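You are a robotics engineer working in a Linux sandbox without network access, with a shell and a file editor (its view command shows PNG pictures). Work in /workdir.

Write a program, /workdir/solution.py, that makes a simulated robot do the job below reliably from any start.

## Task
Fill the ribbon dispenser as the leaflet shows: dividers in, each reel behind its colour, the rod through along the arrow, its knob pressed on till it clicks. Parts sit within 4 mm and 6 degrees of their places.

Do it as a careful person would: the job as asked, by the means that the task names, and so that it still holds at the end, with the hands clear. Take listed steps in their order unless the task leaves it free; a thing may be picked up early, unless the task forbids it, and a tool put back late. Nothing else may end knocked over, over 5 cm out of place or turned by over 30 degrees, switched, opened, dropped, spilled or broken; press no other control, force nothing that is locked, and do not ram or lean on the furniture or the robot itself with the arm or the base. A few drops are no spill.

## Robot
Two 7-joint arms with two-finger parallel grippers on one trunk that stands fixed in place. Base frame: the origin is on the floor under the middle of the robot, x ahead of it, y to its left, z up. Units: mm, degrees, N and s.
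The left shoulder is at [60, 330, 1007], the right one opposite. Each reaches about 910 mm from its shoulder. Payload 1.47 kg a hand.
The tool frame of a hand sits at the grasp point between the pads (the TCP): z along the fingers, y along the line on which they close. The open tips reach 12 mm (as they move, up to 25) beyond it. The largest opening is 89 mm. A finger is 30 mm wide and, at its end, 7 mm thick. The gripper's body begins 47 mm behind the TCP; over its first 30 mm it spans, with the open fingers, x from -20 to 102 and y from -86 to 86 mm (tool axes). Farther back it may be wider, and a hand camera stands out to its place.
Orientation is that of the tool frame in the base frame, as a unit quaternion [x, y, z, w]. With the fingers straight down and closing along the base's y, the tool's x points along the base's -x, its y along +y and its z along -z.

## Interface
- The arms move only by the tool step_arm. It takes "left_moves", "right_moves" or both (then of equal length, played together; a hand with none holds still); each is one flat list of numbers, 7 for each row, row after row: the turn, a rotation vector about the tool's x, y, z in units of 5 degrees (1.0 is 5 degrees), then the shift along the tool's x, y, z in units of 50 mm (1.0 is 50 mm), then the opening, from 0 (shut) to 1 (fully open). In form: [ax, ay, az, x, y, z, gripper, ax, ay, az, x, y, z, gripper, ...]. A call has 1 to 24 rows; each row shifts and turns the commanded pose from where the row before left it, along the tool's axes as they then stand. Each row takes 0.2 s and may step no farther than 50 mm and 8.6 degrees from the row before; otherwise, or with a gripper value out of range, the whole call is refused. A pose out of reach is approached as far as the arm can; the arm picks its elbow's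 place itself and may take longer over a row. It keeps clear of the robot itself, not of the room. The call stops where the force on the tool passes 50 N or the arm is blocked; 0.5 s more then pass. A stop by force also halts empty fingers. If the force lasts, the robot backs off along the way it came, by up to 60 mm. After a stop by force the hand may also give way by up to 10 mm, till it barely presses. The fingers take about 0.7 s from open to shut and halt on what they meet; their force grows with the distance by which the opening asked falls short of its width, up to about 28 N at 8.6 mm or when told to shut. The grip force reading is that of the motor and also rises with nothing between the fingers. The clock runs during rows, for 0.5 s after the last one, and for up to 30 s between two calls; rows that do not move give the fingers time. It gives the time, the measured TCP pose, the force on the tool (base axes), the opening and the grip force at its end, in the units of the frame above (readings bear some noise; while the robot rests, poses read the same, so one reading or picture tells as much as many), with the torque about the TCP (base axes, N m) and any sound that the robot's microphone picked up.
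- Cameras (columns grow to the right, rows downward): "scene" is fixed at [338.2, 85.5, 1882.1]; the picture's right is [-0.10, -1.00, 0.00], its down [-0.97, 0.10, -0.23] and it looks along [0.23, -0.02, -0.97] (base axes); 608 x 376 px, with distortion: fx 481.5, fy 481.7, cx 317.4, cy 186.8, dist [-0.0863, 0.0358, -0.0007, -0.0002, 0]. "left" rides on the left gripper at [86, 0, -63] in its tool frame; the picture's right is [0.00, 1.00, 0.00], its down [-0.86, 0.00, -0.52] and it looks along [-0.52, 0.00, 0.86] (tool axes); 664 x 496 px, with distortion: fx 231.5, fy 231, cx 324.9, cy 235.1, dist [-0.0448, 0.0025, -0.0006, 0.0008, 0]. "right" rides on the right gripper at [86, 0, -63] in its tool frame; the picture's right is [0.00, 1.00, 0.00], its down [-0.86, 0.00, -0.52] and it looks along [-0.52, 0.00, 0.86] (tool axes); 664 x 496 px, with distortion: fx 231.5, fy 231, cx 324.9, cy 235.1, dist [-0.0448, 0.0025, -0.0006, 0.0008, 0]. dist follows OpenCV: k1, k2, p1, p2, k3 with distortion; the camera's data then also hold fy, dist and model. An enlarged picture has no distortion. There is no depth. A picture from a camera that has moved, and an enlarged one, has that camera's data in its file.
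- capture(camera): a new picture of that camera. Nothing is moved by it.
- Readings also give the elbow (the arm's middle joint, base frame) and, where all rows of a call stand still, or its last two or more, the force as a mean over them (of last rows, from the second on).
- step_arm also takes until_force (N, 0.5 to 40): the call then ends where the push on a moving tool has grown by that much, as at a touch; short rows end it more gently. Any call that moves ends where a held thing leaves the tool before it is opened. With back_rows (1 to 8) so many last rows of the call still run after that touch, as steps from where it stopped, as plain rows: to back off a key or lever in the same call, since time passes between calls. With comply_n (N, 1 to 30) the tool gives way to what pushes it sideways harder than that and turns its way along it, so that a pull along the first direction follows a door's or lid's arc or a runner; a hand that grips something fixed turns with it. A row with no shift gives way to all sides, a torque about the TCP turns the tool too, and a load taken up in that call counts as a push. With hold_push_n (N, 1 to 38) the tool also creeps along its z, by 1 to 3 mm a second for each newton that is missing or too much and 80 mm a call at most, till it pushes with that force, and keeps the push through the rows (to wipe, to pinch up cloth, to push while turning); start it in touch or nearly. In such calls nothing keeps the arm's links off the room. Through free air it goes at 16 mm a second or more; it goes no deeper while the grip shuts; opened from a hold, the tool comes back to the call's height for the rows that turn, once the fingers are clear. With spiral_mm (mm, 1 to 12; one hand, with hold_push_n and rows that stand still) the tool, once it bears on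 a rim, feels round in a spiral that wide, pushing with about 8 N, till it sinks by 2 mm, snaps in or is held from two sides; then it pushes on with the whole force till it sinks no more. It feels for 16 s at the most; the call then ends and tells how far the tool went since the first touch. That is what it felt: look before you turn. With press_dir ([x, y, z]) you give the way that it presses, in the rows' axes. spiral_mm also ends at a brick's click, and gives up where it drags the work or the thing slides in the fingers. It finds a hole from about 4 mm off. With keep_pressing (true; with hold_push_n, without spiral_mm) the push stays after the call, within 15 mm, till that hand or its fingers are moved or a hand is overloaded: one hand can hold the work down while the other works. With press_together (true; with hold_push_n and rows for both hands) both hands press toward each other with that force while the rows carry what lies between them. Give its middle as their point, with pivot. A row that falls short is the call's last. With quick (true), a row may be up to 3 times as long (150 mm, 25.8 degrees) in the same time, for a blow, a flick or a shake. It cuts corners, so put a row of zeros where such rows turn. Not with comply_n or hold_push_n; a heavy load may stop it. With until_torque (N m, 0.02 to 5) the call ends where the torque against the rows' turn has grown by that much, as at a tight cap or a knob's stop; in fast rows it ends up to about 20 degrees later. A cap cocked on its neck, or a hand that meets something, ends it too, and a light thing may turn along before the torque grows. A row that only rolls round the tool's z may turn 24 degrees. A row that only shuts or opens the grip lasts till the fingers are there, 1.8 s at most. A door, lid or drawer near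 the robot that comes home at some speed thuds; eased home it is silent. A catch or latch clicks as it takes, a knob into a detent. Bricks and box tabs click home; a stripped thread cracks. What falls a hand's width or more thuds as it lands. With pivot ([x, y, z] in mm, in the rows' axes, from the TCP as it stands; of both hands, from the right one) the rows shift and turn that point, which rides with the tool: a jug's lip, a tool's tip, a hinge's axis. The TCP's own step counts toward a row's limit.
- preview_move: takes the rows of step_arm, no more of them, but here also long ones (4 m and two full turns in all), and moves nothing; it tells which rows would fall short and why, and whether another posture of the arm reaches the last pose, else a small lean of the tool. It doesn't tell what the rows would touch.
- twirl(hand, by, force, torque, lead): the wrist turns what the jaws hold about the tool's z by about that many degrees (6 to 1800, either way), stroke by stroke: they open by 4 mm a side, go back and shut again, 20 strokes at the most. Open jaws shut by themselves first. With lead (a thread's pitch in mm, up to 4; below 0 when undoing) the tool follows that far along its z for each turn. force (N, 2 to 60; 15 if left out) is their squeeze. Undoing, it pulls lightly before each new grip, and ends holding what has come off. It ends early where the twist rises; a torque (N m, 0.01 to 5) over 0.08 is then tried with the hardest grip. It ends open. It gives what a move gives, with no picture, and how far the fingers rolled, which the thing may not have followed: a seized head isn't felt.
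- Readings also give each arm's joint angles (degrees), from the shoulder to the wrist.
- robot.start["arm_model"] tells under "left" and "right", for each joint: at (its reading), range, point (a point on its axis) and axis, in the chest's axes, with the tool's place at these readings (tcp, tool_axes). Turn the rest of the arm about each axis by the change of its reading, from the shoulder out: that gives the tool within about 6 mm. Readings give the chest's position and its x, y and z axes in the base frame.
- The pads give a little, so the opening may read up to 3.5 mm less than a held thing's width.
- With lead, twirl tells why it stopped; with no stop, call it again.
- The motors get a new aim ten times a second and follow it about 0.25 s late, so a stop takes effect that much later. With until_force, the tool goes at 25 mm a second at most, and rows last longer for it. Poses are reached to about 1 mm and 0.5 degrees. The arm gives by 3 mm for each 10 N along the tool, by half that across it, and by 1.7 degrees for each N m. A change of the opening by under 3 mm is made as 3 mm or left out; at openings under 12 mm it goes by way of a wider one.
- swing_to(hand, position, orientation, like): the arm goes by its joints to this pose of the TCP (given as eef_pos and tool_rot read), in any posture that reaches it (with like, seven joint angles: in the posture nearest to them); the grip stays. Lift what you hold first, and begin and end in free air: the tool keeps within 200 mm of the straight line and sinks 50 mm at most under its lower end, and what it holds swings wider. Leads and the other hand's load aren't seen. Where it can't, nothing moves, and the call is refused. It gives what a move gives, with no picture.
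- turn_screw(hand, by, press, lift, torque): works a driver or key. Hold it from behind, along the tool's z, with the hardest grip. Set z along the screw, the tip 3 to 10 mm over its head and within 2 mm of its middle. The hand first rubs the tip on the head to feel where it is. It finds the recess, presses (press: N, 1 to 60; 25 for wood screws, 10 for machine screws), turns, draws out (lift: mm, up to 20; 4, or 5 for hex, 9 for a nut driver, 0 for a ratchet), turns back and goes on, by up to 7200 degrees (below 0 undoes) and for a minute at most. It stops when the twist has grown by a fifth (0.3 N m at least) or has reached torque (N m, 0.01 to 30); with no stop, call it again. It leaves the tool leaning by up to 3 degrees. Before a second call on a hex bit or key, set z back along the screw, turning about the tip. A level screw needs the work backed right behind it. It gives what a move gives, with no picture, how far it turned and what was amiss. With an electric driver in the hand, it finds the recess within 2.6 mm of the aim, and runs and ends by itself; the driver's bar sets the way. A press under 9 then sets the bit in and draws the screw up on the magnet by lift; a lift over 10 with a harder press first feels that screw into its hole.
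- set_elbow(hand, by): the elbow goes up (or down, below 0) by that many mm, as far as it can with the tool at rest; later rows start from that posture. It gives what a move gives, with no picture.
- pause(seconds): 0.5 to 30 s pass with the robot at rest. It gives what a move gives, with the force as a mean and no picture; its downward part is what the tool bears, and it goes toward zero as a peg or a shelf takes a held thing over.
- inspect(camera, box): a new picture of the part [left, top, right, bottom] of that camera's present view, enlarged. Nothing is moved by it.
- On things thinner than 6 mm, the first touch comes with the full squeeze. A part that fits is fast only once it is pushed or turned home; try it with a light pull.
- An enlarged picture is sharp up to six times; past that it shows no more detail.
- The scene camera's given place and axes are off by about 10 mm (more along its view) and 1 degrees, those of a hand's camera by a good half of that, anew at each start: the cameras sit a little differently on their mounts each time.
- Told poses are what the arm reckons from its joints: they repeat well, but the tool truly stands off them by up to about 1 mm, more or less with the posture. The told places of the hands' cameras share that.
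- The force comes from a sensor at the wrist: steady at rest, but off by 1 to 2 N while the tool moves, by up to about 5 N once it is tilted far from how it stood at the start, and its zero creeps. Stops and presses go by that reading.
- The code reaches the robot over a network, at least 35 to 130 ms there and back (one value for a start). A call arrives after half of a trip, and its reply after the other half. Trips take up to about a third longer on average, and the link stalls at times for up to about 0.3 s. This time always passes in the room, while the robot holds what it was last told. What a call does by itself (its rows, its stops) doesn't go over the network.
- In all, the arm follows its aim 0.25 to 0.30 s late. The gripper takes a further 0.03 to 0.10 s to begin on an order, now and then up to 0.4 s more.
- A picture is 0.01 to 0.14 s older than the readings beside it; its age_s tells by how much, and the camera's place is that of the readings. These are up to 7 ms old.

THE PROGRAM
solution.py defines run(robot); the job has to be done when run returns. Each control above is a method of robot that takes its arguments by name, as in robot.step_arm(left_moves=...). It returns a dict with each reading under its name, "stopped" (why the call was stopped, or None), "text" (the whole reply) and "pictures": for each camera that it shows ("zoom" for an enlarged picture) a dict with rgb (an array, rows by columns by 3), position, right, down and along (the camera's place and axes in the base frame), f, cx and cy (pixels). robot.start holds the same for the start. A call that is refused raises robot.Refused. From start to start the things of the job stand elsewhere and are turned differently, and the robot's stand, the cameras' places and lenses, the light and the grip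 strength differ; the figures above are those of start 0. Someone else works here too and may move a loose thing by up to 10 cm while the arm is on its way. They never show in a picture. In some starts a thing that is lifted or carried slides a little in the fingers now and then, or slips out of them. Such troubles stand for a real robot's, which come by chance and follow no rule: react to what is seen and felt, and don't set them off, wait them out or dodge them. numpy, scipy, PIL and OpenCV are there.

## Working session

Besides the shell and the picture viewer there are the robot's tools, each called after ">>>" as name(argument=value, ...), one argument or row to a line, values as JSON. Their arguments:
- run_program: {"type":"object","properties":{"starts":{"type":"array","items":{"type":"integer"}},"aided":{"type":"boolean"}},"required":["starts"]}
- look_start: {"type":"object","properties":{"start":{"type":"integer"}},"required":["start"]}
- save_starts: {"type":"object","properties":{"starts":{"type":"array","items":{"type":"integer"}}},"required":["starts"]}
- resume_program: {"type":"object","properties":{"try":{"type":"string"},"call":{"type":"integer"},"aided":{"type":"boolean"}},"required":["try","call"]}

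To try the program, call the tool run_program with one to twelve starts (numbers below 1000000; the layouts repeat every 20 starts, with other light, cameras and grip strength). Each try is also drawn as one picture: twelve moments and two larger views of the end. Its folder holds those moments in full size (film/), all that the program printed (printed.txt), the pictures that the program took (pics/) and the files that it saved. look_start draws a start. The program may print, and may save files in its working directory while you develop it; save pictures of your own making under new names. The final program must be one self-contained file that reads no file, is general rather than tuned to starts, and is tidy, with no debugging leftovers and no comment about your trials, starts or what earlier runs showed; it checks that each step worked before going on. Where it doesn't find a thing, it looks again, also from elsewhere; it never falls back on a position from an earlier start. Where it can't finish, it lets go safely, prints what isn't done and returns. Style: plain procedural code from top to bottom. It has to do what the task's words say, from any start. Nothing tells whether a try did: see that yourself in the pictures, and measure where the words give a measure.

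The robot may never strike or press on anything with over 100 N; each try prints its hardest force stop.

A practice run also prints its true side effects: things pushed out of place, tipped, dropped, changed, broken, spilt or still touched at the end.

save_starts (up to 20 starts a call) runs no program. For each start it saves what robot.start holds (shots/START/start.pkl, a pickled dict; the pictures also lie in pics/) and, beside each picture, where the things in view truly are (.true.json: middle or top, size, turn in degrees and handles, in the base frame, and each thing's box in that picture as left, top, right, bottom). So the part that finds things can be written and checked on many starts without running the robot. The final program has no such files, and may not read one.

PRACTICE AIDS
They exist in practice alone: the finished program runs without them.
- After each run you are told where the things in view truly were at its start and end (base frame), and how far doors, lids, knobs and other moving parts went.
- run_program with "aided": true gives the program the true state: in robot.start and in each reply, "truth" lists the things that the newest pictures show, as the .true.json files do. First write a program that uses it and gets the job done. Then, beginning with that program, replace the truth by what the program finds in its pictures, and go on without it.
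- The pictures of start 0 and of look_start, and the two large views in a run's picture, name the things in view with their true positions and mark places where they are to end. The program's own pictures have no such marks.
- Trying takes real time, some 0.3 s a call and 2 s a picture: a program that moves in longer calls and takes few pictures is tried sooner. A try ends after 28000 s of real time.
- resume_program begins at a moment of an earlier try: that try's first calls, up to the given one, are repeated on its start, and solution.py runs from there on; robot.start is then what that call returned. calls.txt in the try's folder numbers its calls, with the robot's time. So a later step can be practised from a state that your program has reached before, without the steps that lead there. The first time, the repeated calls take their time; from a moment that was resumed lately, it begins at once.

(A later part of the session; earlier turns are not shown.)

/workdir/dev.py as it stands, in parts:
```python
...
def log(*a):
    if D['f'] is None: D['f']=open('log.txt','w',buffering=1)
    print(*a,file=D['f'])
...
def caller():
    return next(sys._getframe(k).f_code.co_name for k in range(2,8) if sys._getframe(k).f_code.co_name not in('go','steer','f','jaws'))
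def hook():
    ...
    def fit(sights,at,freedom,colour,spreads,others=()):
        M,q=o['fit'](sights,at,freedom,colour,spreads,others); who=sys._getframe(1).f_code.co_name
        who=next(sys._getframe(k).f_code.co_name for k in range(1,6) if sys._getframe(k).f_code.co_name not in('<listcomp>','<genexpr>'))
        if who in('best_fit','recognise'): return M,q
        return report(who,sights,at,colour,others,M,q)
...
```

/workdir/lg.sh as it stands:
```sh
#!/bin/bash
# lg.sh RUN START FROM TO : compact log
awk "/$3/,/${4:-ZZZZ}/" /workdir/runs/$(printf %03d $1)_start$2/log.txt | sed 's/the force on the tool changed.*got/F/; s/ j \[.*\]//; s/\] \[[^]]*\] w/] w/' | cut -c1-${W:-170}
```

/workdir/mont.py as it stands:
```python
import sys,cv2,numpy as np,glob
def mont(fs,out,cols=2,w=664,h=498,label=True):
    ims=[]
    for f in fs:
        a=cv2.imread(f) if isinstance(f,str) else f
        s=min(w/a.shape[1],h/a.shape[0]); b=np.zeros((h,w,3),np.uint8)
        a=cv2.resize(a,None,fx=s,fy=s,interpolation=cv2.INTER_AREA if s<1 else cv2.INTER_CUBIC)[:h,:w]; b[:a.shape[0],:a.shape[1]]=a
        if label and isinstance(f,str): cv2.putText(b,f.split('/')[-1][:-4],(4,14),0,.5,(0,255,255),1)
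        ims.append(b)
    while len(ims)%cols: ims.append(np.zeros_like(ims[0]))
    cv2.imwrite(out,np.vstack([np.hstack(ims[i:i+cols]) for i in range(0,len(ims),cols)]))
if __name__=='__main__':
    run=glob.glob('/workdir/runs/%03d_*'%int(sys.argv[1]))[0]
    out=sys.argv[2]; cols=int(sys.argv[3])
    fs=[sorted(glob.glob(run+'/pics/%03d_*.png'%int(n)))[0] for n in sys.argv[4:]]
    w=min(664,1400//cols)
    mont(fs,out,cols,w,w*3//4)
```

View /workdir/runs/012_start1/film.png

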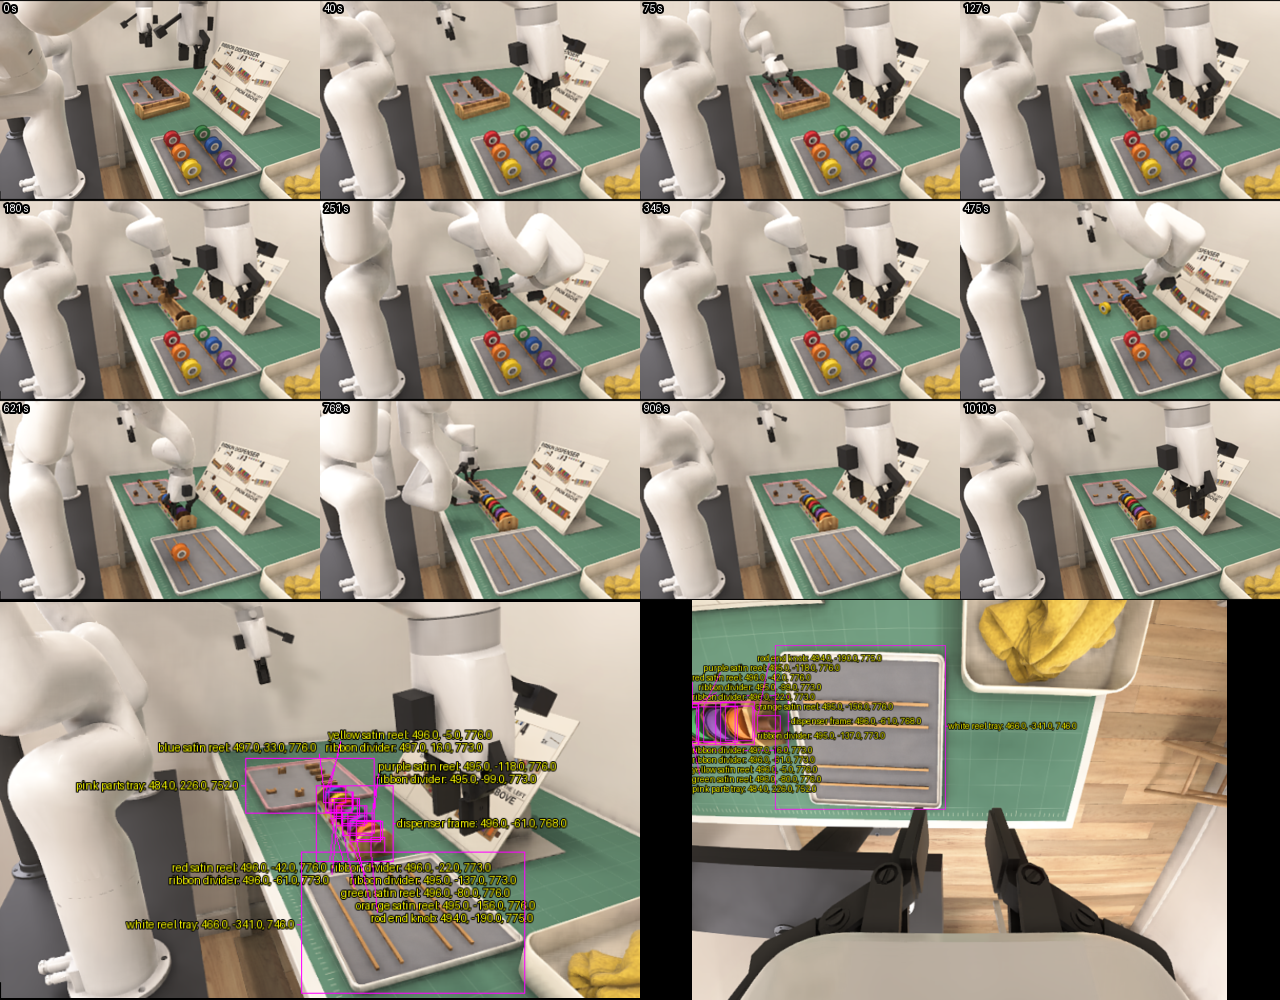

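```bash
cd /workdir; wc runs/012_start1/log.txt; W=190 ./lg.sh 12 1 "." "install divider 2" | grep -v TRUE | head -120
```

```text
  1304  31631 172436 runs/012_start1/log.txt
 c2 move r: [ 429.8 -459.8  999.6] h-0 err [-0.2  0.2 -0.4] w 88.9 F [0.2, -0.2, -0.2] 
 c4 move l: [539.8 230.3 980. ] h-0 err [-0.2  0.3  0. ] w 88.9 F [-0.2, 0.2, 0.0] 
 c5 move l: [539.7 230.3 980. ] h-0  w 88.9 F [-0.1, 0.1, 0.0] 
 c7 move l: [539.8 230.3 980. ] h0  w 44.8 F [-0.1, 0.2, -0.1] 
 c9 move l: [539.7 230.3 980. ] h0  w 12.9 F [-0.1, 0.3, -0.1] 
 c11 move l: [539.7 230.3 980. ] h-0  w 12.9 F [-0.1, 0.2, 0.3] 
 fit1 fit shape pics [6] q0.77 [1.7 1.3 -1.1|0.0 -0.0 -0.0] moved [1.71 1.29 -1.15|0.00 -0.00 -0.00] 
 fit2 fit shape pics [6, 8, 10, 12] q0.82 [1.7 1.2 -1.2|0.5 -0.0 -0.2] moved [-0.04 -0.06 -0.09|0.54 -0.02 -0.18] 
 c14 move l: [429.8 459.9 999.9] h0 err [-0.2 -0.1 -0.1] w 12.9 F [-0.2, 0.2, 0.0] 
 c16 move r: [ 540.2 -230.   980. ] h0 err [0.2 0.  0. ] w 88.9 F [0.0, -0.7, -0.2] 
 c17 move r: [ 540.2 -230.   979.9] h0  w 88.9 F [0.3, -0.3, -0.1] 
 c19 move r: [ 540.2 -230.   979.9] h0  w 45.2 F [0.1, -0.6, 0.2] 
 c21 move r: [ 540.2 -230.   979.9] h0  w 13.3 F [0.2, -0.5, 0.0] 
 c23 move r: [ 540.2 -230.   979.9] h0  w 13.3 F [0.1, -0.8, 0.1] 
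 fit3 fit shape pics [18] q0.83 [3.8 2.0 4.6|-0.0 -0.0 0.0] moved [3.81 2.04 4.60|-0.00 -0.00 0.00] 
 fit4 fit shape pics [18, 20, 22, 24] q0.90 [3.7 2.3 4.5|0.1 -0.6 0.6] moved [-0.12 0.24 -0.13|0.14 -0.65 0.56] 
>> survey
 c26 move r: [ 429.8 -459.9 1000.2] h0 err [-0.2  0.1  0.2] w 13.3 F [-0.1, -0.2, 0.1] 
 c28 move l: [ 500.2  229.5 1020.1] h-0 err [ 0.2 -0.5  0.1] w 88.9 F [-0.8, 0.0, 0.3] 
 c31 move l: [430.  460.4 999.8] h0 err [ 0.   0.4 -0.2] w 88.9 F [0.2, 0.4, 0.2] 
 c33 move r: [ 500.1 -229.7 1020. ] h0 err [0.1 0.3 0. ] w 88.9 F [-0.2, -0.6, 0.3] 
<< [('front', 289), ('back', 664), ('wall', 584)]
>> find rod
 c36 move r: [ 429.8 -460.1 1000. ] h0 err [-0.2 -0.1  0. ] w 88.9 F [0.1, -0.2, 0.4] 
 c38 move l: [ 409.2  250.3 1019.9] h-0 err [ 0.2  0.3 -0.1] w 88.9 F [-0.2, 0.2, 0.3] 
 fit5 fit ROD pics [40] q0.84 [444.2 347.4 763.0|0.0 0.2 -90.1] moved [0.63 0.27 6.99|0.04 0.21 -0.06] vs truth [ 0.1 -1.1 -0.4] yaw 0.0 tilt 90
 fit6 fit ROD pics [40] q0.17 [436.5 358.7 756.9|0.0 -0.2 -177.8] moved [-0.74 -0.37 0.94|0.02 -0.20 2.22] vs truth [-125.9  124.1   -5.6] yaw 0.0 tilt 90
 fit7 fit ROD pics [40] q0.24 [436.2 363.0 757.2|-0.0 0.1 134.1] moved [0.61 2.22 1.25|-0.01 0.07 2.05] vs truth [-90.2 218.1  -5.9] yaw 0.0 tilt 90
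 fit8 fit ROD pics [40] q0.20 [435.5 359.9 756.3|0.0 0.3 165.9] moved [0.07 0.83 0.31|0.00 0.33 6.94] vs truth [-123.5  158.7   -7.4] yaw 0.0 tilt 90
 fit9 fit ROD pics [40] q0.08 [437.4 351.3 752.8|-0.0 -0.1 -121.1] moved [0.63 -1.83 -3.20|-0.02 -0.15 1.92] vs truth [-67.8  19.8  -9.9] yaw 0.0 tilt 90
 fit10 fit ROD pics [40] q0.61 [443.0 366.2 757.6|0.1 -0.1 95.2] moved [0.90 -1.65 1.63|0.04 -0.10 -15.77] vs truth [-11.8 254.2  -5.2] yaw 0.0 tilt 90
 fit11 recognise ROD pics [40] q0.94 [444.2 347.4 763.0|0.0 0.2 -90.1] moved [0.63 0.27 6.99|0.04 0.21 -0.06] vs truth [ 0.1 -1.1 -0.4] yaw 0.0 tilt 90
<< find [444.2 347.4 763.0|0.0 0.2 -90.1]
>> find frame
 c42 move l: [ 429.9  460.5 1000.1] h-0 err [-0.1  0.5  0.1] w 88.9 F [-0.5, 0.1, 0.3] 
 c44 move r: [ 409.    -0.  1020.4] h0 err [ 0.  -0.   0.4] w 88.9 F [-0.1, -0.6, 0.2] 
 fit12 fit FRAME pics [46] q0.93 [464.3 3.6 776.4|0.1 -0.1 11.5] moved [4.41 -3.28 -4.56|0.12 -0.07 -0.48] vs truth [0.3 0.6 0.4] yaw -168.0 tilt 0
 fit13 fit FRAME pics [46] q0.12 [464.7 6.3 777.6|0.1 0.1 174.1] moved [8.76 5.26 -3.36|0.06 0.05 2.10] vs truth [0.7 3.3 1.6] yaw -168.0 tilt 0
 fit14 fit FRAME pics [46] q0.14 [463.2 5.3 776.5|0.4 -0.8 31.5] moved [14.26 -2.85 -4.54|0.40 -0.79 -0.54] vs truth [-0.8  2.4  0.5] yaw -168.0 tilt 0
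 fit15 fit FRAME pics [46] q0.07 [385.1 37.7 782.6|0.3 0.0 84.0] moved [-1.70 2.90 1.57|0.25 0.01 -3.97] vs truth [-78.9  34.7   6.6] yaw -168.0 tilt 0
 fit16 fit FRAME pics [46] q0.03 [413.5 38.5 784.0|-0.1 -0.0 105.4] moved [-2.01 -1.09 2.99|-0.05 -0.03 -2.57] vs truth [-50.5  35.5   8. ] yaw -168.0 tilt 0
 fit17 fit FRAME pics [46] q0.04 [458.7 -35.3 778.2|0.2 0.2 150.3] moved [-6.63 -3.85 -2.85|0.19 0.23 -1.72] vs truth [ -5.3 -38.3   2.2] yaw -168.0 tilt 0
 fit18 recognise FRAME pics [46] q1.03 [464.3 3.6 776.4|0.1 -0.1 11.5] moved [4.41 -3.28 -4.56|0.12 -0.07 -0.48] vs truth [0.3 0.6 0.4] yaw -168.0 tilt 0
<< find [464.3 3.6 776.4|0.1 -0.1 11.5]
>> workplace
<< workplace [494.2 -64.0 776.0|0.0 0.0 -90.0]
>> read_label
 c48 move r: [ 430.1 -492.1 1000.1] h-0 err [ 0.1 -0.1  0.1] w 88.9 F [-0.2, -0.2, 0.3] 
 c50 move l: [427.  187.9 813. ] h-79 err [ 0.31  0.06 -0.09] w 88.9 F [-0.4, 0.4, 0.3] 
 fit19 fit FRAME pics [51] q0.80 [462.9 1.6 776.2|0.0 -0.1 -168.5] moved [1.72 1.60 -0.29|0.04 -0.06 -0.03] vs truth [-1.1 -1.4  0.2] yaw -168.0 tilt 0
 fit20 fit FRAME pics [51] q0.80 [462.9 1.6 776.2|0.0 -0.1 -168.5] moved [8.70 1.60 -0.29|0.04 -0.07 -0.05] vs truth [-1.1 -1.4  0.2] yaw -168.0 tilt 0
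 fit21 fit FRAME pics [51] q0.80 [462.9 1.6 776.2|0.0 -0.1 -168.5] moved [-5.27 1.60 -0.29|0.04 -0.05 -0.02] vs truth [-1.1 -1.4  0.2] yaw -168.0 tilt 0
 fit22 fit FRAME pics [51] q0.27 [479.5 5.2 776.4|0.0 -0.0 -168.4] moved [-0.25 1.42 -0.07|0.01 -0.01 0.04] vs truth [15.5  2.2  0.4] yaw -168.0 tilt 0
 fit23 fit FRAME pics [51] q0.29 [449.8 -0.8 776.4|0.0 -0.0 -168.4] moved [0.04 1.37 0.00|0.00 -0.01 0.05] vs truth [-14.2  -3.8   0.4] yaw -168.0 tilt 0
 fit24 locate_frame FRAME pics [51] q0.80 [462.9 1.6 776.2|0.0 -0.1 -168.5] moved [1.72 1.60 -0.29|0.04 -0.06 -0.03] vs truth [-1.1 -1.4  0.2] yaw -168.0 tilt 0
<< read_label (['blue', 'yellow', 'red', 'green', 'purple', 'orange'], np.float32(1.0))
>> install divider 1
>> is_seated divider 1
>> move_frame
 c52 move l: [426.7 187.4 920.4] h-79 err [ 0.01 -0.44  0.25] w 88.9 F [-0.8, 0.3, 0.9] 
 c54 move l: [462.6   1.3 898.6] h-168 err [-0.29 -0.34  0.06] w 88.9 F [-0.4, 0.7, 0.6] 
 fit25 fit FRAME pics [55] q1.00 [463.8 2.2 776.2|0.0 -0.0 -168.4] moved [-1.00 -0.32 0.07|-0.01 0.01 0.11] vs truth [-0.2 -0.8  0.2] yaw -168.0 tilt 0
 fit26 fit FRAME pics [55] q1.00 [463.8 2.2 776.2|0.0 -0.1 -168.4] moved [5.99 -0.32 0.07|-0.01 0.01 0.11] vs truth [-0.2 -0.8  0.2] yaw -168.0 tilt 0
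 fit27 fit FRAME pics [55] q1.00 [463.8 2.2 776.2|0.0 -0.0 -168.4] moved [-8.00 -0.32 0.06|-0.01 0.02 0.11] vs truth [-0.2 -0.8  0.2] yaw -168.0 tilt 0
 fit28 fit FRAME pics [55] q0.65 [471.4 3.7 776.4|0.0 -0.0 -168.4] moved [6.27 -0.31 0.24|-0.01 0.04 0.10] vs truth [7.4 0.7 0.4] yaw -168.0 tilt 0
 fit29 fit FRAME pics [55] q0.60 [448.0 -1.1 776.3|0.0 -0.0 -168.4] moved [0.19 -0.27 0.11|-0.00 0.02 0.11] vs truth [-16.   -4.1   0.3] yaw -168.0 tilt 0
 fit30 locate_frame FRAME pics [55] q1.00 [463.8 2.2 776.2|0.0 -0.0 -168.4] moved [-1.00 -0.32 0.07|-0.01 0.01 0.11] vs truth [-0.2 -0.8  0.2] yaw -168.0 tilt 0
 c56 move l: [464.    2.5 818.3] h-168 err [ 0.18  0.35 -0.31] w 88.9 F [-0.1, 0.1, 0.6] 
 c57 move l: [463.8   1.9 768.6] h-168 err [-0.02 -0.25 -0.01] w 88.9 F [-0.2, 0.5, 0.3] 
 c58 move l: [463.9   1.9 768.7] h-168  w 74.1 F [0.0, 0.7, 0.4] 
 c59 move l: [494.4 -63.9 786.7] h-90 err [0.19 0.1  0.31] w 74.1 F [-0.5, 0.2, -2.0] 
   ! call 60 stopped in row 7 (left hand): F []
 c60 move l: [494.1 -64.4 768.6] h-90 err [-0.11 -0.4   1.21] w 74.1 F [-0.2, 0.4, -1.4] STOP
 c61 move l: [494.1 -64.4 768.5] h-90  w 88.5 F [-0.3, 0.1, 0.4] 
 c62 move l: [494.3 -64.  839. ] h-90 err [0.09 0.   0.43] w 88.5 F [-0.2, 0.2, 0.0] 
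 c63 move l: [494.9 -64.7 919.6] h-90 err [ 0.69 -0.7  -0.55] w 88.5 F [-0.4, 0.3, 0.7] 
 c65 move l: [493.8  68.6 915.7] h-90 err [-0.33 -1.01 -0.28] w 88.5 F [-0.3, 0.1, 0.6] 
 fit31 fit FRAME pics [66] q0.79 [493.7 -64.5 775.9|-0.0 0.1 -90.2] moved [0.04 -0.45 -0.07|-0.01 0.08 -0.05] vs truth [-1.3 -0.5 -0.1] yaw -90.0 tilt 0
 fit32 fit FRAME pics [66] q0.79 [493.7 -64.5 775.9|-0.0 0.1 -90.2] moved [7.03 -0.45 -0.07|-0.01 0.08 -0.05] vs truth [-1.3 -0.5 -0.1] yaw -90.0 tilt 0
 fit33 fit FRAME pics [66] q0.79 [493.7 -64.5 775.9|-0.0 0.1 -90.2] moved [-6.95 -0.45 -0.08|-0.01 0.08 -0.05] vs truth [-1.3 -0.5 -0.1] yaw -90.0 tilt 0
 fit34 fit FRAME pics [66] q0.61 [493.7 -56.1 776.1|0.0 0.0 -90.2] moved [6.68 -0.45 0.07|0.00 0.04 -0.05] vs truth [-1.3  7.9  0.1] yaw -90.0 tilt 0
 fit35 fit FRAME pics [66] q0.54 [493.6 -78.7 776.6|0.0 -0.0 -90.2] moved [-0.75 -0.46 0.55|0.00 -0.02 -0.05] vs truth [ -1.4 -14.7   0.6] yaw -90.0 tilt 0
 fit36 locate_frame FRAME pics [66] q0.79 [493.7 -64.5 775.9|-0.0 0.1 -90.2] moved [0.04 -0.45 -0.07|-0.01 0.08 -0.05] vs truth [-1.3 -0.5 -0.1] yaw -90.0 tilt 0
 fit37 fit DIVIDER pics [67] q0.00 [493.4 -140.3 775.8|-0.1 -0.1 -90.2] moved [-0.18 -0.03 -0.01|-0.04 -0.19 0.02] vs truth [ -43.6 -274.3    4.8] yaw -90.0 tilt 0
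<< is_seated False
>> find divider 1
 c68 move l: [494.   68.7 920.3] h-90 err [-0.13 -0.91  0.15] w 88.5 F [-0.5, 0.3, 0.1] 
 c70 move l: [ 409.1  195.5 1020.2] h-0 err [ 0.1  -0.5   0.05] w 88.5 F [-0.9, -0.1, 0.4] 
 fit38 fit DIVIDER pics [72] q0.84 [536.5 181.8 771.8|0.0 0.4 90.0] moved [-0.49 0.38 0.64|0.01 0.36 -0.04] vs truth [-0.5 -0.3  0.8] yaw -90.0 tilt 0
 fit39 fit DIVIDER pics [72] q0.88 [544.2 182.1 774.7|88.4 1.1 90.2] moved [-1.25 -1.37 10.39|-1.62 0.25 -1.08] vs truth [4.2 0.  6.6] yaw -90.0 tilt 0
 fit40 fit DIVIDER pics [72] q0.84 [534.5 181.9 779.3|3.1 4.6 89.9] moved [-4.41 2.43 8.65|3.08 -20.43 0.41] vs truth [-2.7 -0.3  8.3] yaw -90.0 tilt 0
 fit41 fit DIVIDER pics [72] q0.84 [536.5 181.8 771.7|-0.0 -0.4 -90.0] moved [0.47 -0.44 2.64|0.01 -25.35 -0.04] vs truth [-0.5 -0.3  0.7] yaw -90.0 tilt 0
 fit42 fit DIVIDER pics [72] q0.06 [545.0 197.6 752.0|148.0 90.0 -90.7] moved [-4.89 -11.94 4.44|-1.33 0.02 0.01] vs truth [  9.5  13.1 -16. ] yaw -90.0 tilt 0
 fit43 fit DIVIDER pics [72] q0.07 [538.9 165.4 750.5|-178.2 90.0 58.8] moved [-3.39 4.92 6.12|3.02 0.02 -0.00] vs truth [  3.6 -14.1 -17.5] yaw -90.0 tilt 0
 fit44 recognise DIVIDER pics [72] q0.94 [534.5 181.9 779.3|3.1 4.6 89.9] moved [-0.35 2.37 8.12|3.08 4.57 -0.26] vs truth [-2.7 -0.3  8.3] yaw -90.0 tilt 0
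<< find [534.5 181.9 779.3|3.1 4.6 89.9]
>> take left divider 1
 c74 move l: [529.  182.2 861.3] h-0 err [-0.28 -1.07 -0.01] w 48.3 F [-0.5, 0.2, 0.5] 
 fit45 fit DIVIDER pics [75] q0.76 [539.1 181.1 777.4|-3.1 -5.0 -89.4] moved [0.59 4.74 -1.68|0.03 -0.49 0.74] vs truth [ 2.  -1.1  6.4] yaw -90.0 tilt 0
 c76 move l: [533.7 181.6 834.9] h1 err [-0.21 -0.98  0.47] w 27.7 F [-0.4, 0.3, 0.1] 
 c77 move l: [533.7 181.8 794.6] h1 err [-0.21 -0.78  0.17] w 27.7 F [-0.9, 0.3, 0.7] 
 c78 move l: [533.7 182.  794.6] h1  w 4.2 F [-0.4, 0.8, 0.7] 
 c80 move l: [ 487.2 -140.5  852.8] h0 err [ 0.19 -0.03 -0.24] w 4.2 F [-0.9, 0.7, 0.4] 
 c82 move r: [ 493.3 -313.9  837.5] h90 err [-0.11  0.51  0.42] w 88.9 F [-0.5, -0.7, 0.0] 
 c83 move l: [ 487.3 -140.9  821.1] h0 err [ 0.28 -0.39  0.39] w 4.2 F [-0.3, 0.2, 0.6] 
 fit46 fit FRAME pics [84] q0.88 [494.2 -64.5 776.2|0.0 0.0 -90.1] moved [0.07 0.54 0.32|0.02 -0.07 0.06] vs truth [-0.8 -0.5  0.2] yaw -90.0 tilt 0
 fit47 fit FRAME pics [84] q0.67 [494.2 -59.4 776.2|0.0 0.0 -90.1] moved [1.93 0.52 0.29|0.03 -0.03 0.07] vs truth [-0.8  4.6  0.2] yaw -90.0 tilt 0
 fit48 fit FRAME pics [84] q0.88 [494.2 -64.6 776.2|0.0 0.0 -90.1] moved [-6.91 0.53 0.28|0.02 -0.07 0.06] vs truth [-0.8 -0.6  0.2] yaw -90.0 tilt 0
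 fit49 fit FRAME pics [84] q0.64 [494.3 -50.7 776.2|0.0 0.1 -90.2] moved [1.24 0.52 0.30|0.03 -0.02 0.05] vs truth [-0.7 13.3  0.2] yaw -90.0 tilt 0
 fit50 fit FRAME pics [84] q0.52 [494.2 -78.5 776.2|0.0 0.1 -90.2] moved [-0.99 0.55 0.34|0.03 -0.01 0.04] vs truth [ -0.8 -14.5   0.2] yaw -90.0 tilt 0
 fit51 locate_frame FRAME pics [84] q0.88 [494.2 -64.5 776.2|0.0 0.0 -90.1] moved [0.07 0.54 0.32|0.02 -0.07 0.06] vs truth [-0.8 -0.5  0.2] yaw -90.0 tilt 0
 fit52 fit FRAME pics [84, 85] q0.92 [494.2 -64.5 776.2|-0.0 -0.1 -90.1] moved [-0.07 -0.04 -0.03|-0.02 -0.10 0.00] vs truth [-0.8 -0.5  0.2] yaw -90.0 tilt 0
 fit53 fit FRAME pics [86] q0.86 [496.7 -64.0 776.2|-0.0 -0.1 -90.3] moved [-0.48 2.52 -0.02|0.00 0.03 -0.13] vs truth [ 1.7 -0.   0.2] yaw -90.0 tilt 0
 fit54 fit FRAME pics [86] q0.86 [496.7 -63.9 776.1|-0.0 -0.0 -90.3] moved [6.41 2.53 -0.09|0.00 0.04 -0.14] vs truth [1.7 0.1 0.1] yaw -90.0 tilt 0
 fit55 fit FRAME pics [86] q0.86 [496.7 -64.1 776.3|-0.0 -0.1 -90.3] moved [-7.39 2.51 0.04|0.00 0.02 -0.13] vs truth [ 1.7 -0.1  0.3] yaw -90.0 tilt 0
 fit56 fit FRAME pics [86] q0.42 [496.8 -51.5 776.2|-0.0 -0.1 -90.3] moved [2.01 2.55 -0.04|0.00 0.00 -0.21] vs truth [ 1.8 12.5  0.2] yaw -90.0 tilt 0
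 fit57 fit FRAME pics [86] q0.45 [496.6 -79.5 776.1|-0.0 -0.1 -90.3] moved [-0.03 2.50 -0.14|-0.00 -0.00 -0.20] vs truth [  1.6 -15.5   0.1] yaw -90.0 tilt 0
 fit58 locate_frame FRAME pics [86] q0.86 [496.7 -64.0 776.2|-0.0 -0.1 -90.3] moved [-0.48 2.52 -0.02|0.00 0.03 -0.13] vs truth [ 1.7 -0.   0.2] yaw -90.0 tilt 0
 fit59 fit FRAME pics [86, 87] q0.86 [496.8 -63.9 776.1|0.0 0.0 -90.3] moved [-0.14 0.07 -0.05|0.02 0.09 0.00] vs truth [1.8 0.1 0.1] yaw -90.0 tilt 0
 fit60 fit DIVIDER pics [87] q0.74 [491.3 -141.0 797.9|3.2 -0.2 -89.8] moved [0.06 -2.28 -6.31|3.35 -0.05 0.03] vs truth [-0.5 -1.  -0.1] yaw -90.0 tilt 3
```

```bash
cd /workdir; python - <<'E'
s=open('dev.py').read()
s=s.replace("""who=next(sys._getframe(k).f_code.co_name for k in range(1,6) if sys._getframe(k).f_code.co_name not in('<listcomp>','<genexpr>'))""","""who=sys._getframe(2).f_code.co_name if who in('<genexpr>','fit_frame') else who""")
s=s.replace("""    return next(sys._getframe(k).f_code.co_name for k in range(2,8) if sys._getframe(k).f_code.co_name not in('go','steer','f','jaws'))""","""    return next(sys._getframe(k).f_code.co_name for k in range(3,9) if sys._getframe(k).f_code.co_name not in('go','steer','f','jaws','move'))""")
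open('dev.py','w').write(s)
E
cat > lg.sh <<'E'
#!/bin/bash
# lg.sh RUN START FROM TO : compact log
awk "/$3/,/${4:-ZZZZ}/" /workdir/runs/$(printf %03d $1)_start$2/log.txt | grep -v -E '^ c[0-9]+ (travel|calibrate|release) ' | sed 's/the force on the tool changed.*got/F/; s/ j \[.*\]//; s/\] \[[^]]*\] w/] w/; s/ moved \[[^]]*\]//; s/ vs truth/ vs/; s/  */ /g' | cut -c1-${W:-170}
E
./lg.sh 12 1 "install yellow" "install red" | grep -v -E "TRUE|fit[0-9]+ fit " | head -70
```

```text
>> install yellow reel
>> is_seated yellow reel
 c275 move r: [ 495.7 -198.2 919.8] h90 err [-0.07 -0.25 -0.35] w 62.3 F [-0.4, -0.3, 0.7] 
 c276 move r: [ 496.2 -198.2 916.4] h90 err [ 0.33 -0.23 0.18] w 62.3 F [-0.6, -0.1, 0.4] 
 fit281 locate_frame FRAME pics [277] q0.89 [496.1 -64.2 776.5|-0.1 -0.1 -90.2] vs [ 1.1 -0.2 0.5] yaw -90.0 tilt 0
<< is_seated False
>> find yellow reel
 c279 move r: [ 495.5 -197.8 920.1] h90 err [-0.37 0.17 -0.05] w 62.3 F [-0.2, -0.2, 0.5] 
 c281 move r: [ 409.2 -333.7 1020.2] h-0 err [0.2 0.3 0.05] w 88.9 F [0.0, -0.2, 0.5] 
 fit289 recognise REEL pics [283] q0.91 [394.3 -412.7 771.8|-0.1 -0.1 88.3] vs [0.3 0.3 0.8] yaw 178.0 tilt 90
<< find [394.3 -412.7 771.8|-0.1 -0.1 88.3]
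>> take right yellow reel
 c285 move r: [ 393.5 -413.1 849.9] h88 err [-0.85 -0.38 0.29] w 88.9 F [-0.5, -0.6, 0.9] 
 c287 move r: [ 394.7 -413.2 824.3] h88 err [-0.28 0.6 -0.14] w 68.0 F [-0.3, -0.4, 1.1] 
 c288 move r: [ 394.8 -413.6 784.6] h88 err [-0.18 0.2 0.16] w 68.0 F [-0.5, -0.4, 0.7] 
 c289 move r: [ 394.8 -413.6 784.7] h88 w 51.7 F [-0.4, -0.6, 0.6] 
 c291 move r: [496.4 -7.9 849. ] h90 err [ 0.09 -0.98 -0.28] w 51.7 F [-0.4, -0.1, 0.4] 
 c293 move r: [497.1 -8.8 839.4] h90 err [ 0.71 -1.72 0.14] w 51.7 F [0.3, -0.1, 0.8] 
 c294 move r: [497. -8.8 820.9] h90 err [ 0.64 -1.7 -0.36] w 51.7 F [0.0, 0.1, 0.6] 
 fit298 regard REEL pics [295] q0.74 [497.1 -8.8 807.5|-0.0 -0.1 -90.5] vs [1.1 0.2 0.5] yaw -145.0 tilt 90
 ! call 296 stopped in row 6 (right hand): F []
 c296 move r: [496.7 -8.2 807.1] h90 err [ 0.39 -1.14 18.28] w 51.7 F [-0.4, -0.4, 0.5] STOP
PRINT Trouble: the yellow reel does not go down between the dividers.
>> let_go
>> free_spot right yellow reel
<< free_spot [380.0 0.0 766.2|0.0 0.0 -150.0]
>> put_down right
 c297 move r: [380.9 -1.1 849.6] h30 err [ 0.93 -1.15 0.03] w 51.7 F [-0.3, -0.4, 0.1] 
 fit305 regard REEL pics [298] q0.80 [380.9 -1.2 836.2|0.1 -0.0 -149.8] vs [ 0.9 -0.2 0.2] yaw -67.0 tilt 90
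 c299 move r: [381. -1.2 799.3] h30 err [ 0.97 -1.25 -0.3 ] w 51.7 F [-0.2, -0.2, 0.7] 
 ! call 300 stopped in row 9 (right hand): F []
 c300 move r: [381.3 -1.1 779.7] h30 err [ 1.27 -1.15 3.1 ] w 51.7 F [-0.3, -0.2, 0.9] STOP
 c301 move r: [381.3 -1.1 779.6] h30 w 63.1 F [-0.4, -0.2, 0.9] 
 c302 move r: [381. -0.8 849.1] h30 err [ 0.97 -0.85 -0.57] w 63.1 F [-0.2, -0.4, 0.7] 
 c303 move r: [381.1 -1.6 849.3] h30 w 75.2 F [-0.6, -0.2, 0.7] 
 c304 move r: [381.3 -1.3 919.8] h30 err [ 1.27 -1.35 0.13] w 75.2 F [-0.4, -0.3, 0.7] 
 c306 move r: [ 430.1 -492.3 999.8] h-0 err [ 0.1 -0.3 -0.2] w 75.2 F [-0.4, -0.4, 0.9] 
>> install yellow reel
>> is_seated yellow reel
 c308 move r: [ 496.3 -198.1 916.8] h90 err [0.17 0.1 0.36] w 75.2 F [-0.5, -0.5, 0.7] 
 fit311 locate_frame FRAME pics [309] q0.75 [496.0 -64.1 776.6|-0.1 -0.1 -90.2] vs [ 1. -0.1 0.6] yaw -90.0 tilt 0
<< is_seated False
>> find yellow reel
 c311 move r: [ 496.5 -198.3 919.9] h90 err [ 0.37 -0.1 -0.25] w 75.2 F [-0.3, -0.3, 0.4] 
 c313 move r: [ 408.6 -1.3 1020.3] h-0 err [-0.4 -0.12 0.15] w 88.9 F [-0.5, -0.5, 0.7] 
 fit319 recognise REEL pics [315] q1.10 [380.1 -0.9 767.0|-0.0 0.1 30.1] vs [0.1 0.1 1. ] yaw 120.0 tilt 90
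<< find [380.1 -0.9 767.0|-0.0 0.1 30.1]
>> take right yellow reel
 c317 move r: [380. -1.1 844.7] h30 err [-0.12 -0.24 -0.2 ] w 88.9 F [-0.9, 0.0, 1.0] 
 c319 move r: [381.1 -1.5 819.4] h30 err [-0.09 -0.25 0.03] w 68.0 F [-0.2, -0.4, 0.9] 
 c320 move r: [381.3 -1.6 779. ] h30 err [ 0.11 -0.35 -0.37] w 68.0 F [-0.8, -0.5, 0.8] 
 c321 move r: [381.3 -1.6 778.9] h30 w 51.7 F [-1.1, -0.6, 0.7] 
 c322 move r: [496.2 -6.9 848.1] h90 err [-0.02 0.27 -0.45] w 51.7 F [-0.1, -0.2, 0.4] 
 c324 move r: [495.8 -7.4 838.5] h90 err [-0.5 -0.38 -0.85] w 51.7 F [-0.2, -0.5, 1.1] 
 c325 move r: [495.9 -7.2 820.9] h90 err [-0.37 -0.16 -0.45] w 51.7 F [-0.3, -0.5, 0.7] 
 fit328 regard REEL pics [326] q0.75 [495.9 -7.2 808.7|-0.2 2.7 -90.3] vs [ 0.9 -0.2 0.7] yaw -11.0 tilt 90
 ! call 327 stopped in row 10 (right hand): F []
 c327 move r: [496.3 -7.9 789.7] h90 err [0.09 0.39 1.96] w 51.7 F [-0.9, -0.3, 1.0] STOP
 c328 move r: [496.3 -7.8 789.7] h90 w 62.3 F [-0.5, 0.0, 0.5] 
 c329 move r: [496. -7.8 860.1] h90 err [-0.21 0.42 0.43] w 62.3 F [-0.1, -0.6, 0.6] 
>> is_seated yellow reel
 c330 move r: [496.1 -7.2 920.5] h90 err [-0.11 1.02 0.35] w 62.3 F [-0.4, -0.4, 0.4] 
 c332 move r: [ 496. -198.5 917. ] h90 err [-0.04 -0.36 0.44] w 62.3 F [-0.6, -0.4, 1.1] 
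 fit334 locate_frame FRAME pics [333] q0.85 [496.2 -64.0 776.7|-0.1 -0.1 -90.2] vs [ 1.2 -0. 0.7] yaw -90.0 tilt 0
<< is_seated True
>> install red reel
```

```bash
cd /workdir; ./lg.sh 12 1 "install rod" "install knob" | grep -v -E "TRUE.*(tray|leaflet|reel|divider)|fit[0-9]+ fit (FRAME|DIV|REEL)" | head -100
```

```text
>> install rod
>> is_seated rod
 c452 move r: [ 496.4 -198.4 920.1] h90 err [ 0.19 -0.34 -0.05] w 62.3 F [-0.6, -0.4, 0.7] 
 c454 move r: [ 430. -491.9 999.9] h0 err [ 0. 0.1 -0.1] w 62.3 F [-0.5, -0.1, 1.1] 
 c456 move l: [496.7 70.1 916.3] h-90 err [ 0.18 0.01 -0.18] w 20.1 F [-0.5, 0.8, 0.9] 
 fit468 locate_frame FRAME pics [457] q0.86 [494.1 -64.7 775.8|-0.1 -0.1 -90.0] vs [-0.9 -0.7 -0.2] yaw -90.0 tilt 0
 fit469 fit ROD pics [457] q0.00 [494.1 54.6 775.7|-0.1 -0.1 -90.0] vs [ 49.1 -290.9 12.8] yaw 0.0 tilt 90
<< is_seated False
>> start_rod rod
>> find rod
 c458 move l: [496.5 70. 920.4] h-90 err [-0.02 -0.09 0.25] w 20.1 F [-1.1, 0.5, 0.8] 
 c460 move l: [ 408.9 195.5 1020.1] h0 err [-0.1 -0.5 -0.05] w 88.9 F [-1.2, 0.7, 0.6] 
 fit470 fit ROD pics [462] q0.89 [443.9 344.0 762.4|0.0 -0.2 -89.9] vs [-0.9 -1.5 -0.2] yaw 0.0 tilt 90
 fit471 fit ROD pics [462] q0.23 [436.4 356.6 756.3|-0.0 -0.8 -176.3] vs [-126.9 122. -5.1] yaw 0.0 tilt 90
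 fit472 fit ROD pics [462] q0.24 [437.5 358.8 763.0|0.0 0.2 123.4] vs [-72.7 230.8 -0.4] yaw 0.0 tilt 90
 fit473 fit ROD pics [462] q0.09 [437.3 348.7 753.8|-0.0 -0.0 -120.7] vs [-68.1 19.8 -9.1] yaw 0.0 tilt 90
 fit474 fit ROD pics [462] q0.20 [436.1 350.8 770.6|-0.0 0.4 172.4] vs [-126.3 139.5 6.8] yaw 0.0 tilt 90
 fit475 fit ROD pics [462] q0.17 [435.3 358.1 756.2|0.0 0.1 162.3] vs [-122.6 167.1 -7. ] yaw 0.0 tilt 90
 fit476 recognise ROD pics [462] q0.99 [443.9 344.0 762.4|0.0 -0.2 -89.9] vs [-0.9 -1.5 -0.2] yaw 0.0 tilt 90
<< find [443.9 344.0 762.4|0.0 -0.2 -89.9]
>> take left rod
 c464 move l: [444. 351.6 843.4] h90 err [0.08 0.52 0.01] w 57.8 F [-0.6, 0.8, 0.9] 
 fit477 fit ROD pics [465] q0.76 [444.4 343.8 762.2|-0.0 -0.1 -90.1] vs [-0.7 -1.7 -0.6] yaw 0.0 tilt 90
 c466 move l: [444.4 351.2 817.7] h90 err [-0.02 0.4 -0.48] w 37.6 F [-1.0, 0.5, 0.6] 
 c467 move l: [444.4 351. 778.3] h90 err [-0.02 0.2 0.12] w 37.6 F [-1.4, 0.7, 0.7] 
 c468 move l: [444.5 350.9 778.3] h90 w 21.7 F [-1.1, 0.7, 0.5] 
 c469 move l: [493.8 342.3 837.9] h90 err [-0.32 0.39 0.6 ] w 21.7 F [-1.0, 1.0, 0.6] 
 c470 move l: [493.9 342.2 827. ] h90 err [-0.22 0.29 0.56] w 21.7 F [-0.7, 0.7, 0.7] 
 c472 move r: [442.9 -29.2 953.4] h65 err [-0. 0.46 -0.43] w 88.9 F [-0.3, 0.0, 0.8] 
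 TRUE 473 ribbon rod [494.0, 218.0, 811.0] 0.0 90 was [444. 230. 763.]
 fit483 locate_frame FRAME pics [473] q0.89 [495.8 -63.9 776.5|-0.1 -0.0 -90.2] vs [0.8 0.1 0.5] yaw -90.0 tilt 0
 c476 move r: [369. -45. 873.6] h45 err [-0.24 -0.39 -0.36] w 88.9 F [-0.5, 0.2, 1.1] 
 fit490 locate_frame FRAME pics [477] q0.68 [496.4 -63.9 776.2|-0.1 -0.1 -90.2] vs [1.4 0.1 0.2] yaw -90.0 tilt 0
 fit492 fit ROD pics [473, 474, 477, 478, 479] q0.56 [493.8 335.1 811.4|0.0 0.3 -90.1] vs [-0.4 -1.4 -0.2] yaw 0.0 tilt 90
 fit493 fit ROD pics [473, 474, 477, 478, 479] q0.56 [493.8 335.1 811.4|0.0 0.3 -90.1] vs [-0.4 -1.4 -0.2] yaw 0.0 tilt 90
 fit494 fit ROD pics [473, 474, 477, 478, 479] q0.56 [493.8 335.1 811.4|0.0 0.3 -90.1] vs [-0.4 -1.4 -0.2] yaw 0.0 tilt 90
 fit495 fit ROD pics [473, 474, 477, 478, 479] q0.56 [493.8 335.1 811.4|0.0 0.3 -90.1] vs [-0.4 -1.4 -0.2] yaw 0.0 tilt 90
 fit496 fit ROD pics [473, 474, 477, 478, 479] q0.56 [493.8 335.1 811.4|0.0 0.3 -90.1] vs [-0.4 -1.4 -0.2] yaw 0.0 tilt 90
 fit497 fit ROD pics [473, 474, 477, 478, 479] q0.56 [493.8 335.1 811.4|0.0 0.3 -90.1] vs [-0.4 -1.4 -0.2] yaw 0.0 tilt 90
 fit498 fit ROD pics [473, 474, 477, 478, 479] q0.56 [493.8 335.1 811.4|0.0 0.3 -90.1] vs [-0.4 -1.4 -0.2] yaw 0.0 tilt 90
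 fit499 fit ROD pics [473, 474, 477, 478, 479] q0.39 [493.9 334.6 811.7|0.0 -7.1 -90.0] vs [-0.2 -1. 15.3] yaw 0.0 tilt 90
 fit500 fit ROD pics [473, 474, 477, 478, 479] q0.44 [493.8 334.8 810.9|0.0 1.1 -90.0] vs [-0.1 -1.7 -2.3] yaw 0.0 tilt 90
 fit501 regard ROD pics [473, 474, 477, 478, 479] q0.56 [493.8 335.1 811.4|0.0 0.3 -90.1] vs [-0.4 -1.4 -0.2] yaw 0.0 tilt 90
 c480 move l: [493.6 341.7 791.2] h90 err [-0.59 -0.19 0.39] w 21.7 F [-0.6, 1.0, 0.3] 
 c481 move r: [369.1 -44.2 919.9] h45 err [-0.14 0.41 -0.25] w 88.9 F [-0.4, -0.2, 0.3] 
 c483 move r: [442.7 -30.1 919.3] h65 err [-0.12 -0.4 0.47] w 88.9 F [-0.6, 0.0, 1.0] 
 TRUE 484 ribbon rod [494.0, 217.0, 776.0] -1.0 90 was [494. 218. 811.]
 fit507 locate_frame FRAME pics [484] q0.88 [495.7 -63.7 776.6|-0.1 -0.0 -90.1] vs [0.7 0.3 0.6] yaw -90.0 tilt 0
 c487 move r: [368.7 -45. 838.4] h45 err [-0.45 -0.35 -0.56] w 88.9 F [-0.5, 0.0, 0.7] 
 fit514 locate_frame FRAME pics [488] q0.69 [496.6 -64.1 776.3|-0.1 -0.1 -90.2] vs [ 1.6 -0.1 0.3] yaw -90.0 tilt 0
 fit516 fit ROD pics [484, 485, 488, 489, 490] q0.81 [493.8 334.6 775.5|-0.3 -0.2 -90.1] vs [-0.5 -1.9 0. ] yaw -1.0 tilt 90
 fit517 fit ROD pics [484, 485, 488, 489, 490] q0.81 [493.8 334.6 775.5|-0.3 -0.2 -90.1] vs [-0.5 -1.9 0. ] yaw -1.0 tilt 90
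 fit518 fit ROD pics [484, 485, 488, 489, 490] q0.81 [493.8 334.6 775.5|-0.3 -0.2 -90.1] vs [-0.5 -1.9 0. ] yaw -1.0 tilt 90
 fit519 fit ROD pics [484, 485, 488, 489, 490] q0.40 [493.8 334.3 775.8|-0.3 -4.6 -90.3] vs [-0.9 -1.8 9.3] yaw -1.0 tilt 90
 fit520 fit ROD pics [484, 485, 488, 489, 490] q0.81 [493.8 334.6 775.5|-0.3 -0.2 -90.1] vs [-0.5 -1.9 0. ] yaw -1.0 tilt 90
 fit521 fit ROD pics [484, 485, 488, 489, 490] q0.44 [493.7 334.0 775.8|-0.3 -8.2 -90.2] vs [-0.7 -1.2 16.8] yaw -1.0 tilt 90
 fit522 fit ROD pics [484, 485, 488, 489, 490] q0.81 [493.8 334.6 775.5|-0.3 -0.2 -90.1] vs [-0.5 -1.9 0. ] yaw -1.0 tilt 90
 fit523 fit ROD pics [484, 485, 488, 489, 490] q0.43 [493.7 334.0 775.8|-0.3 -8.3 -90.2] vs [-0.7 -1.3 16.8] yaw -1.0 tilt 90
 fit524 fit ROD pics [484, 485, 488, 489, 490] q0.81 [493.8 334.6 775.5|-0.3 -0.2 -90.1] vs [-0.5 -1.9 0. ] yaw -1.0 tilt 90
 fit525 regard ROD pics [484, 485, 488, 489, 490] q0.81 [493.8 334.6 775.5|-0.3 -0.2 -90.1] vs [-0.5 -1.9 0. ] yaw -1.0 tilt 90
 c491 move r: [369.5 -44.2 920.1] h45 err [ 0.35 0.45 -0.05] w 88.9 F [-0.5, -0.1, 0.9] 
 c493 move r: [ 494.2 -231.9 906.3] h90 err [ 0.06 0.57 -0.46] w 88.9 F [-0.3, -0.2, 1.0] 
 fit531 locate_frame FRAME pics [494] q0.90 [496.8 -63.9 776.4|-0.1 -0.1 -90.2] vs [1.7 0.1 0.4] yaw -90.0 tilt 0
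 c495 move l: [498. 323. 792.3] h90 err [-0.06 0. 0.76] w 21.7 F [-0.9, 1.1, 0.2] 
 c496 move l: [497.5 305.9 792.3] h90 err [-0.51 -0.1 0.73] w 21.7 F [-0.6, 2.1, 0.8] 
 TRUE 497 dispenser frame [495.0, -75.0, 768.0] -90.0 0 was [495. -64. 768.]
 TRUE 497 ribbon rod [498.0, 182.0, 778.0] -1.0 90 was [494. 217. 776.]
 fit539 watch_frame FRAME pics [497] q0.92 [496.2 -74.9 776.2|-0.1 -0.1 -90.3] vs [1.2 0.1 0.2] yaw -90.0 tilt 0
 c498 move l: [498. 331.5 792.2] h90 err [-0.35 -0.5 0.81] w 21.7 F [-1.4, 0.7, 0.8] 
 TRUE 499 ribbon rod [498.0, 207.0, 777.0] -1.0 90 was [498. 182. 778.]
 fit545 locate_frame FRAME pics [499] q0.91 [496.4 -75.0 776.3|-0.1 -0.1 -90.3] vs [1.3 0. 0.3] yaw -90.0 tilt 0
 c500 move l: [498.4 331.3 827.1] h90 err [-0.14 -0.63 0.79] w 21.7 F [-1.3, 1.0, 0.6] 
 c501 move r: [ 494.2 -233. 920.8] h90 err [ 0.06 -0.53 0.65] w 88.9 F [-0.3, 0.0, 0.6] 
 c503 move r: [445.7 -40.4 954.5] h65 err [-0.2 -0.5 0.29] w 88.9 F [-0.3, 0.1, 0.8] 
 TRUE 504 ribbon rod [499.0, 207.0, 812.0] -1.0 90 was [498. 207. 777.]
 fit551 locate_frame FRAME pics [504] q0.89 [495.3 -74.9 776.7|-0.1 -0.1 -90.3] vs [0.3 0.1 0.7] yaw -90.0 tilt 0
 c507 move r: [372.3 -54.5 874.8] h45 err [0.06 0.35 0.47] w 88.9 F [-0.7, -0.1, 0.8] 
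 fit558 locate_frame FRAME pics [508] q0.85 [496.1 -75.0 776.4|-0.1 -0.1 -90.4] vs [ 1.1 -0. 0.4] yaw -90.0 tilt 0
 fit560 fit ROD pics [504, 505, 508, 509, 510] q0.57 [497.9 324.8 811.9|-0.3 -0.3 -89.4] vs [ 0.2 -0.7 0.5] yaw -1.0 tilt 90
 fit561 fit ROD pics [504, 505, 508, 509, 510] q0.57 [497.9 324.8 811.9|-0.3 -0.3 -89.4] vs [ 0.2 -0.7 0.5] yaw -1.0 tilt 90
 fit562 fit ROD pics [504, 505, 508, 509, 510] q0.57 [497.9 324.8 811.9|-0.3 -0.3 -89.4] vs [ 0.2 -0.7 0.5] yaw -1.0 tilt 90
 fit563 fit ROD pics [504, 505, 508, 509, 510] q0.51 [498.0 322.9 810.2|-0.3 -2.3 -89.7] vs [-0.2 -2.6 2.9] yaw -1.0 tilt 90
 fit564 fit ROD pics [504, 505, 508, 509, 510] q0.26 [498.1 324.2 810.6|-0.3 5.5 -90.3] vs [ -1.4 -0.8 -12.8] yaw -1.0 tilt 90
 fit565 fit ROD pics [504, 505, 508, 509, 510] q0.50 [498.0 323.1 810.6|-0.3 -3.0 -89.7] vs [-0.4 -2.2 4.8] yaw -1.0 tilt 90
 fit566 fit ROD pics [504, 505, 508, 509, 510] q0.26 [498.1 324.2 810.6|-0.3 5.5 -90.3] vs [ -1.4 -0.7 -12.8] yaw -1.0 tilt 90
 fit567 fit ROD pics [504, 505, 508, 509, 510] q0.39 [498.1 323.9 811.6|-0.3 -4.2 -90.0] vs [-0.9 -1.3 8.2] yaw -1.0 tilt 90
 fit568 fit ROD pics [504, 505, 508, 509, 510] q0.26 [498.1 324.2 810.6|-0.3 5.5 -90.3] vs [ -1.4 -0.7 -12.8] yaw -1.0 tilt 90
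 fit569 regard ROD pics [504, 505, 508, 509, 510] q0.57 [497.9 324.8 811.9|-0.3 -0.3 -89.4] vs [ 0.2 -0.7 0.5] yaw -1.0 tilt 90
 c511 move l: [498.6 330.4 790.7] h89 err [-0.3 -0.74 0.17] w 21.7 F [-1.0, 0.8, 0.5] 
 c512 move r: [372.8 -55.1 920.6] h45 err [ 0.56 -0.25 0.45] w 88.9 F [-0.3, -0.4, 1.0] 
 c514 move r: [445.8 -40.3 919.5] h65 err [-0.02 -0.34 0.29] w 88.9 F [-0.5, -0.1, 0.9] 
 TRUE 515 ribbon rod [497.0, 206.0, 776.0] -2.0 90 was [499. 207. 812.]
 fit575 locate_frame FRAME pics [515] q0.92 [495.5 -74.8 776.5|-0.1 -0.1 -90.3] vs [0.4 0.2 0.5] yaw -90.0 tilt 0
 c518 move r: [372. -54.9 839.3] h45 err [-0.16 0.02 -0.03] w 88.9 F [-0.1, 0.0, 0.7] 
 fit582 locate_frame FRAME pics [519] q0.72 [496.3 -74.8 776.3|-0.1 -0.1 -90.3] vs [1.2 0.2 0.3] yaw -90.0 tilt 0
 fit584 fit ROD pics [515, 516, 519, 520, 521] q0.63 [498.5 324.5 775.9|-0.3 -0.3 -90.4] vs [ 0.7 -1. 0.4] yaw -2.0 tilt 90
 fit585 fit ROD pics [515, 516, 519, 520, 521] q0.63 [498.5 324.5 775.9|-0.3 -0.3 -90.4] vs [ 0.7 -1. 0.4] yaw -2.0 tilt 90
 fit586 fit ROD pics [515, 516, 519, 520, 521] q0.62 [498.5 324.5 775.9|-0.3 -0.3 -90.4] vs [ 0.7 -1. 0.4] yaw -2.0 tilt 90
 fit587 fit ROD pics [515, 516, 519, 520, 521] q0.44 [498.5 323.8 775.9|-0.3 -6.8 -91.0] vs [-0.7 -0.9 14. ] yaw -2.0 tilt 90
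 fit588 fit ROD pics [515, 516, 519, 520, 521] q0.63 [498.5 324.5 775.9|-0.2 -0.2 -90.4] vs [ 0.7 -1. 0.4] yaw -2.0 tilt 90
```

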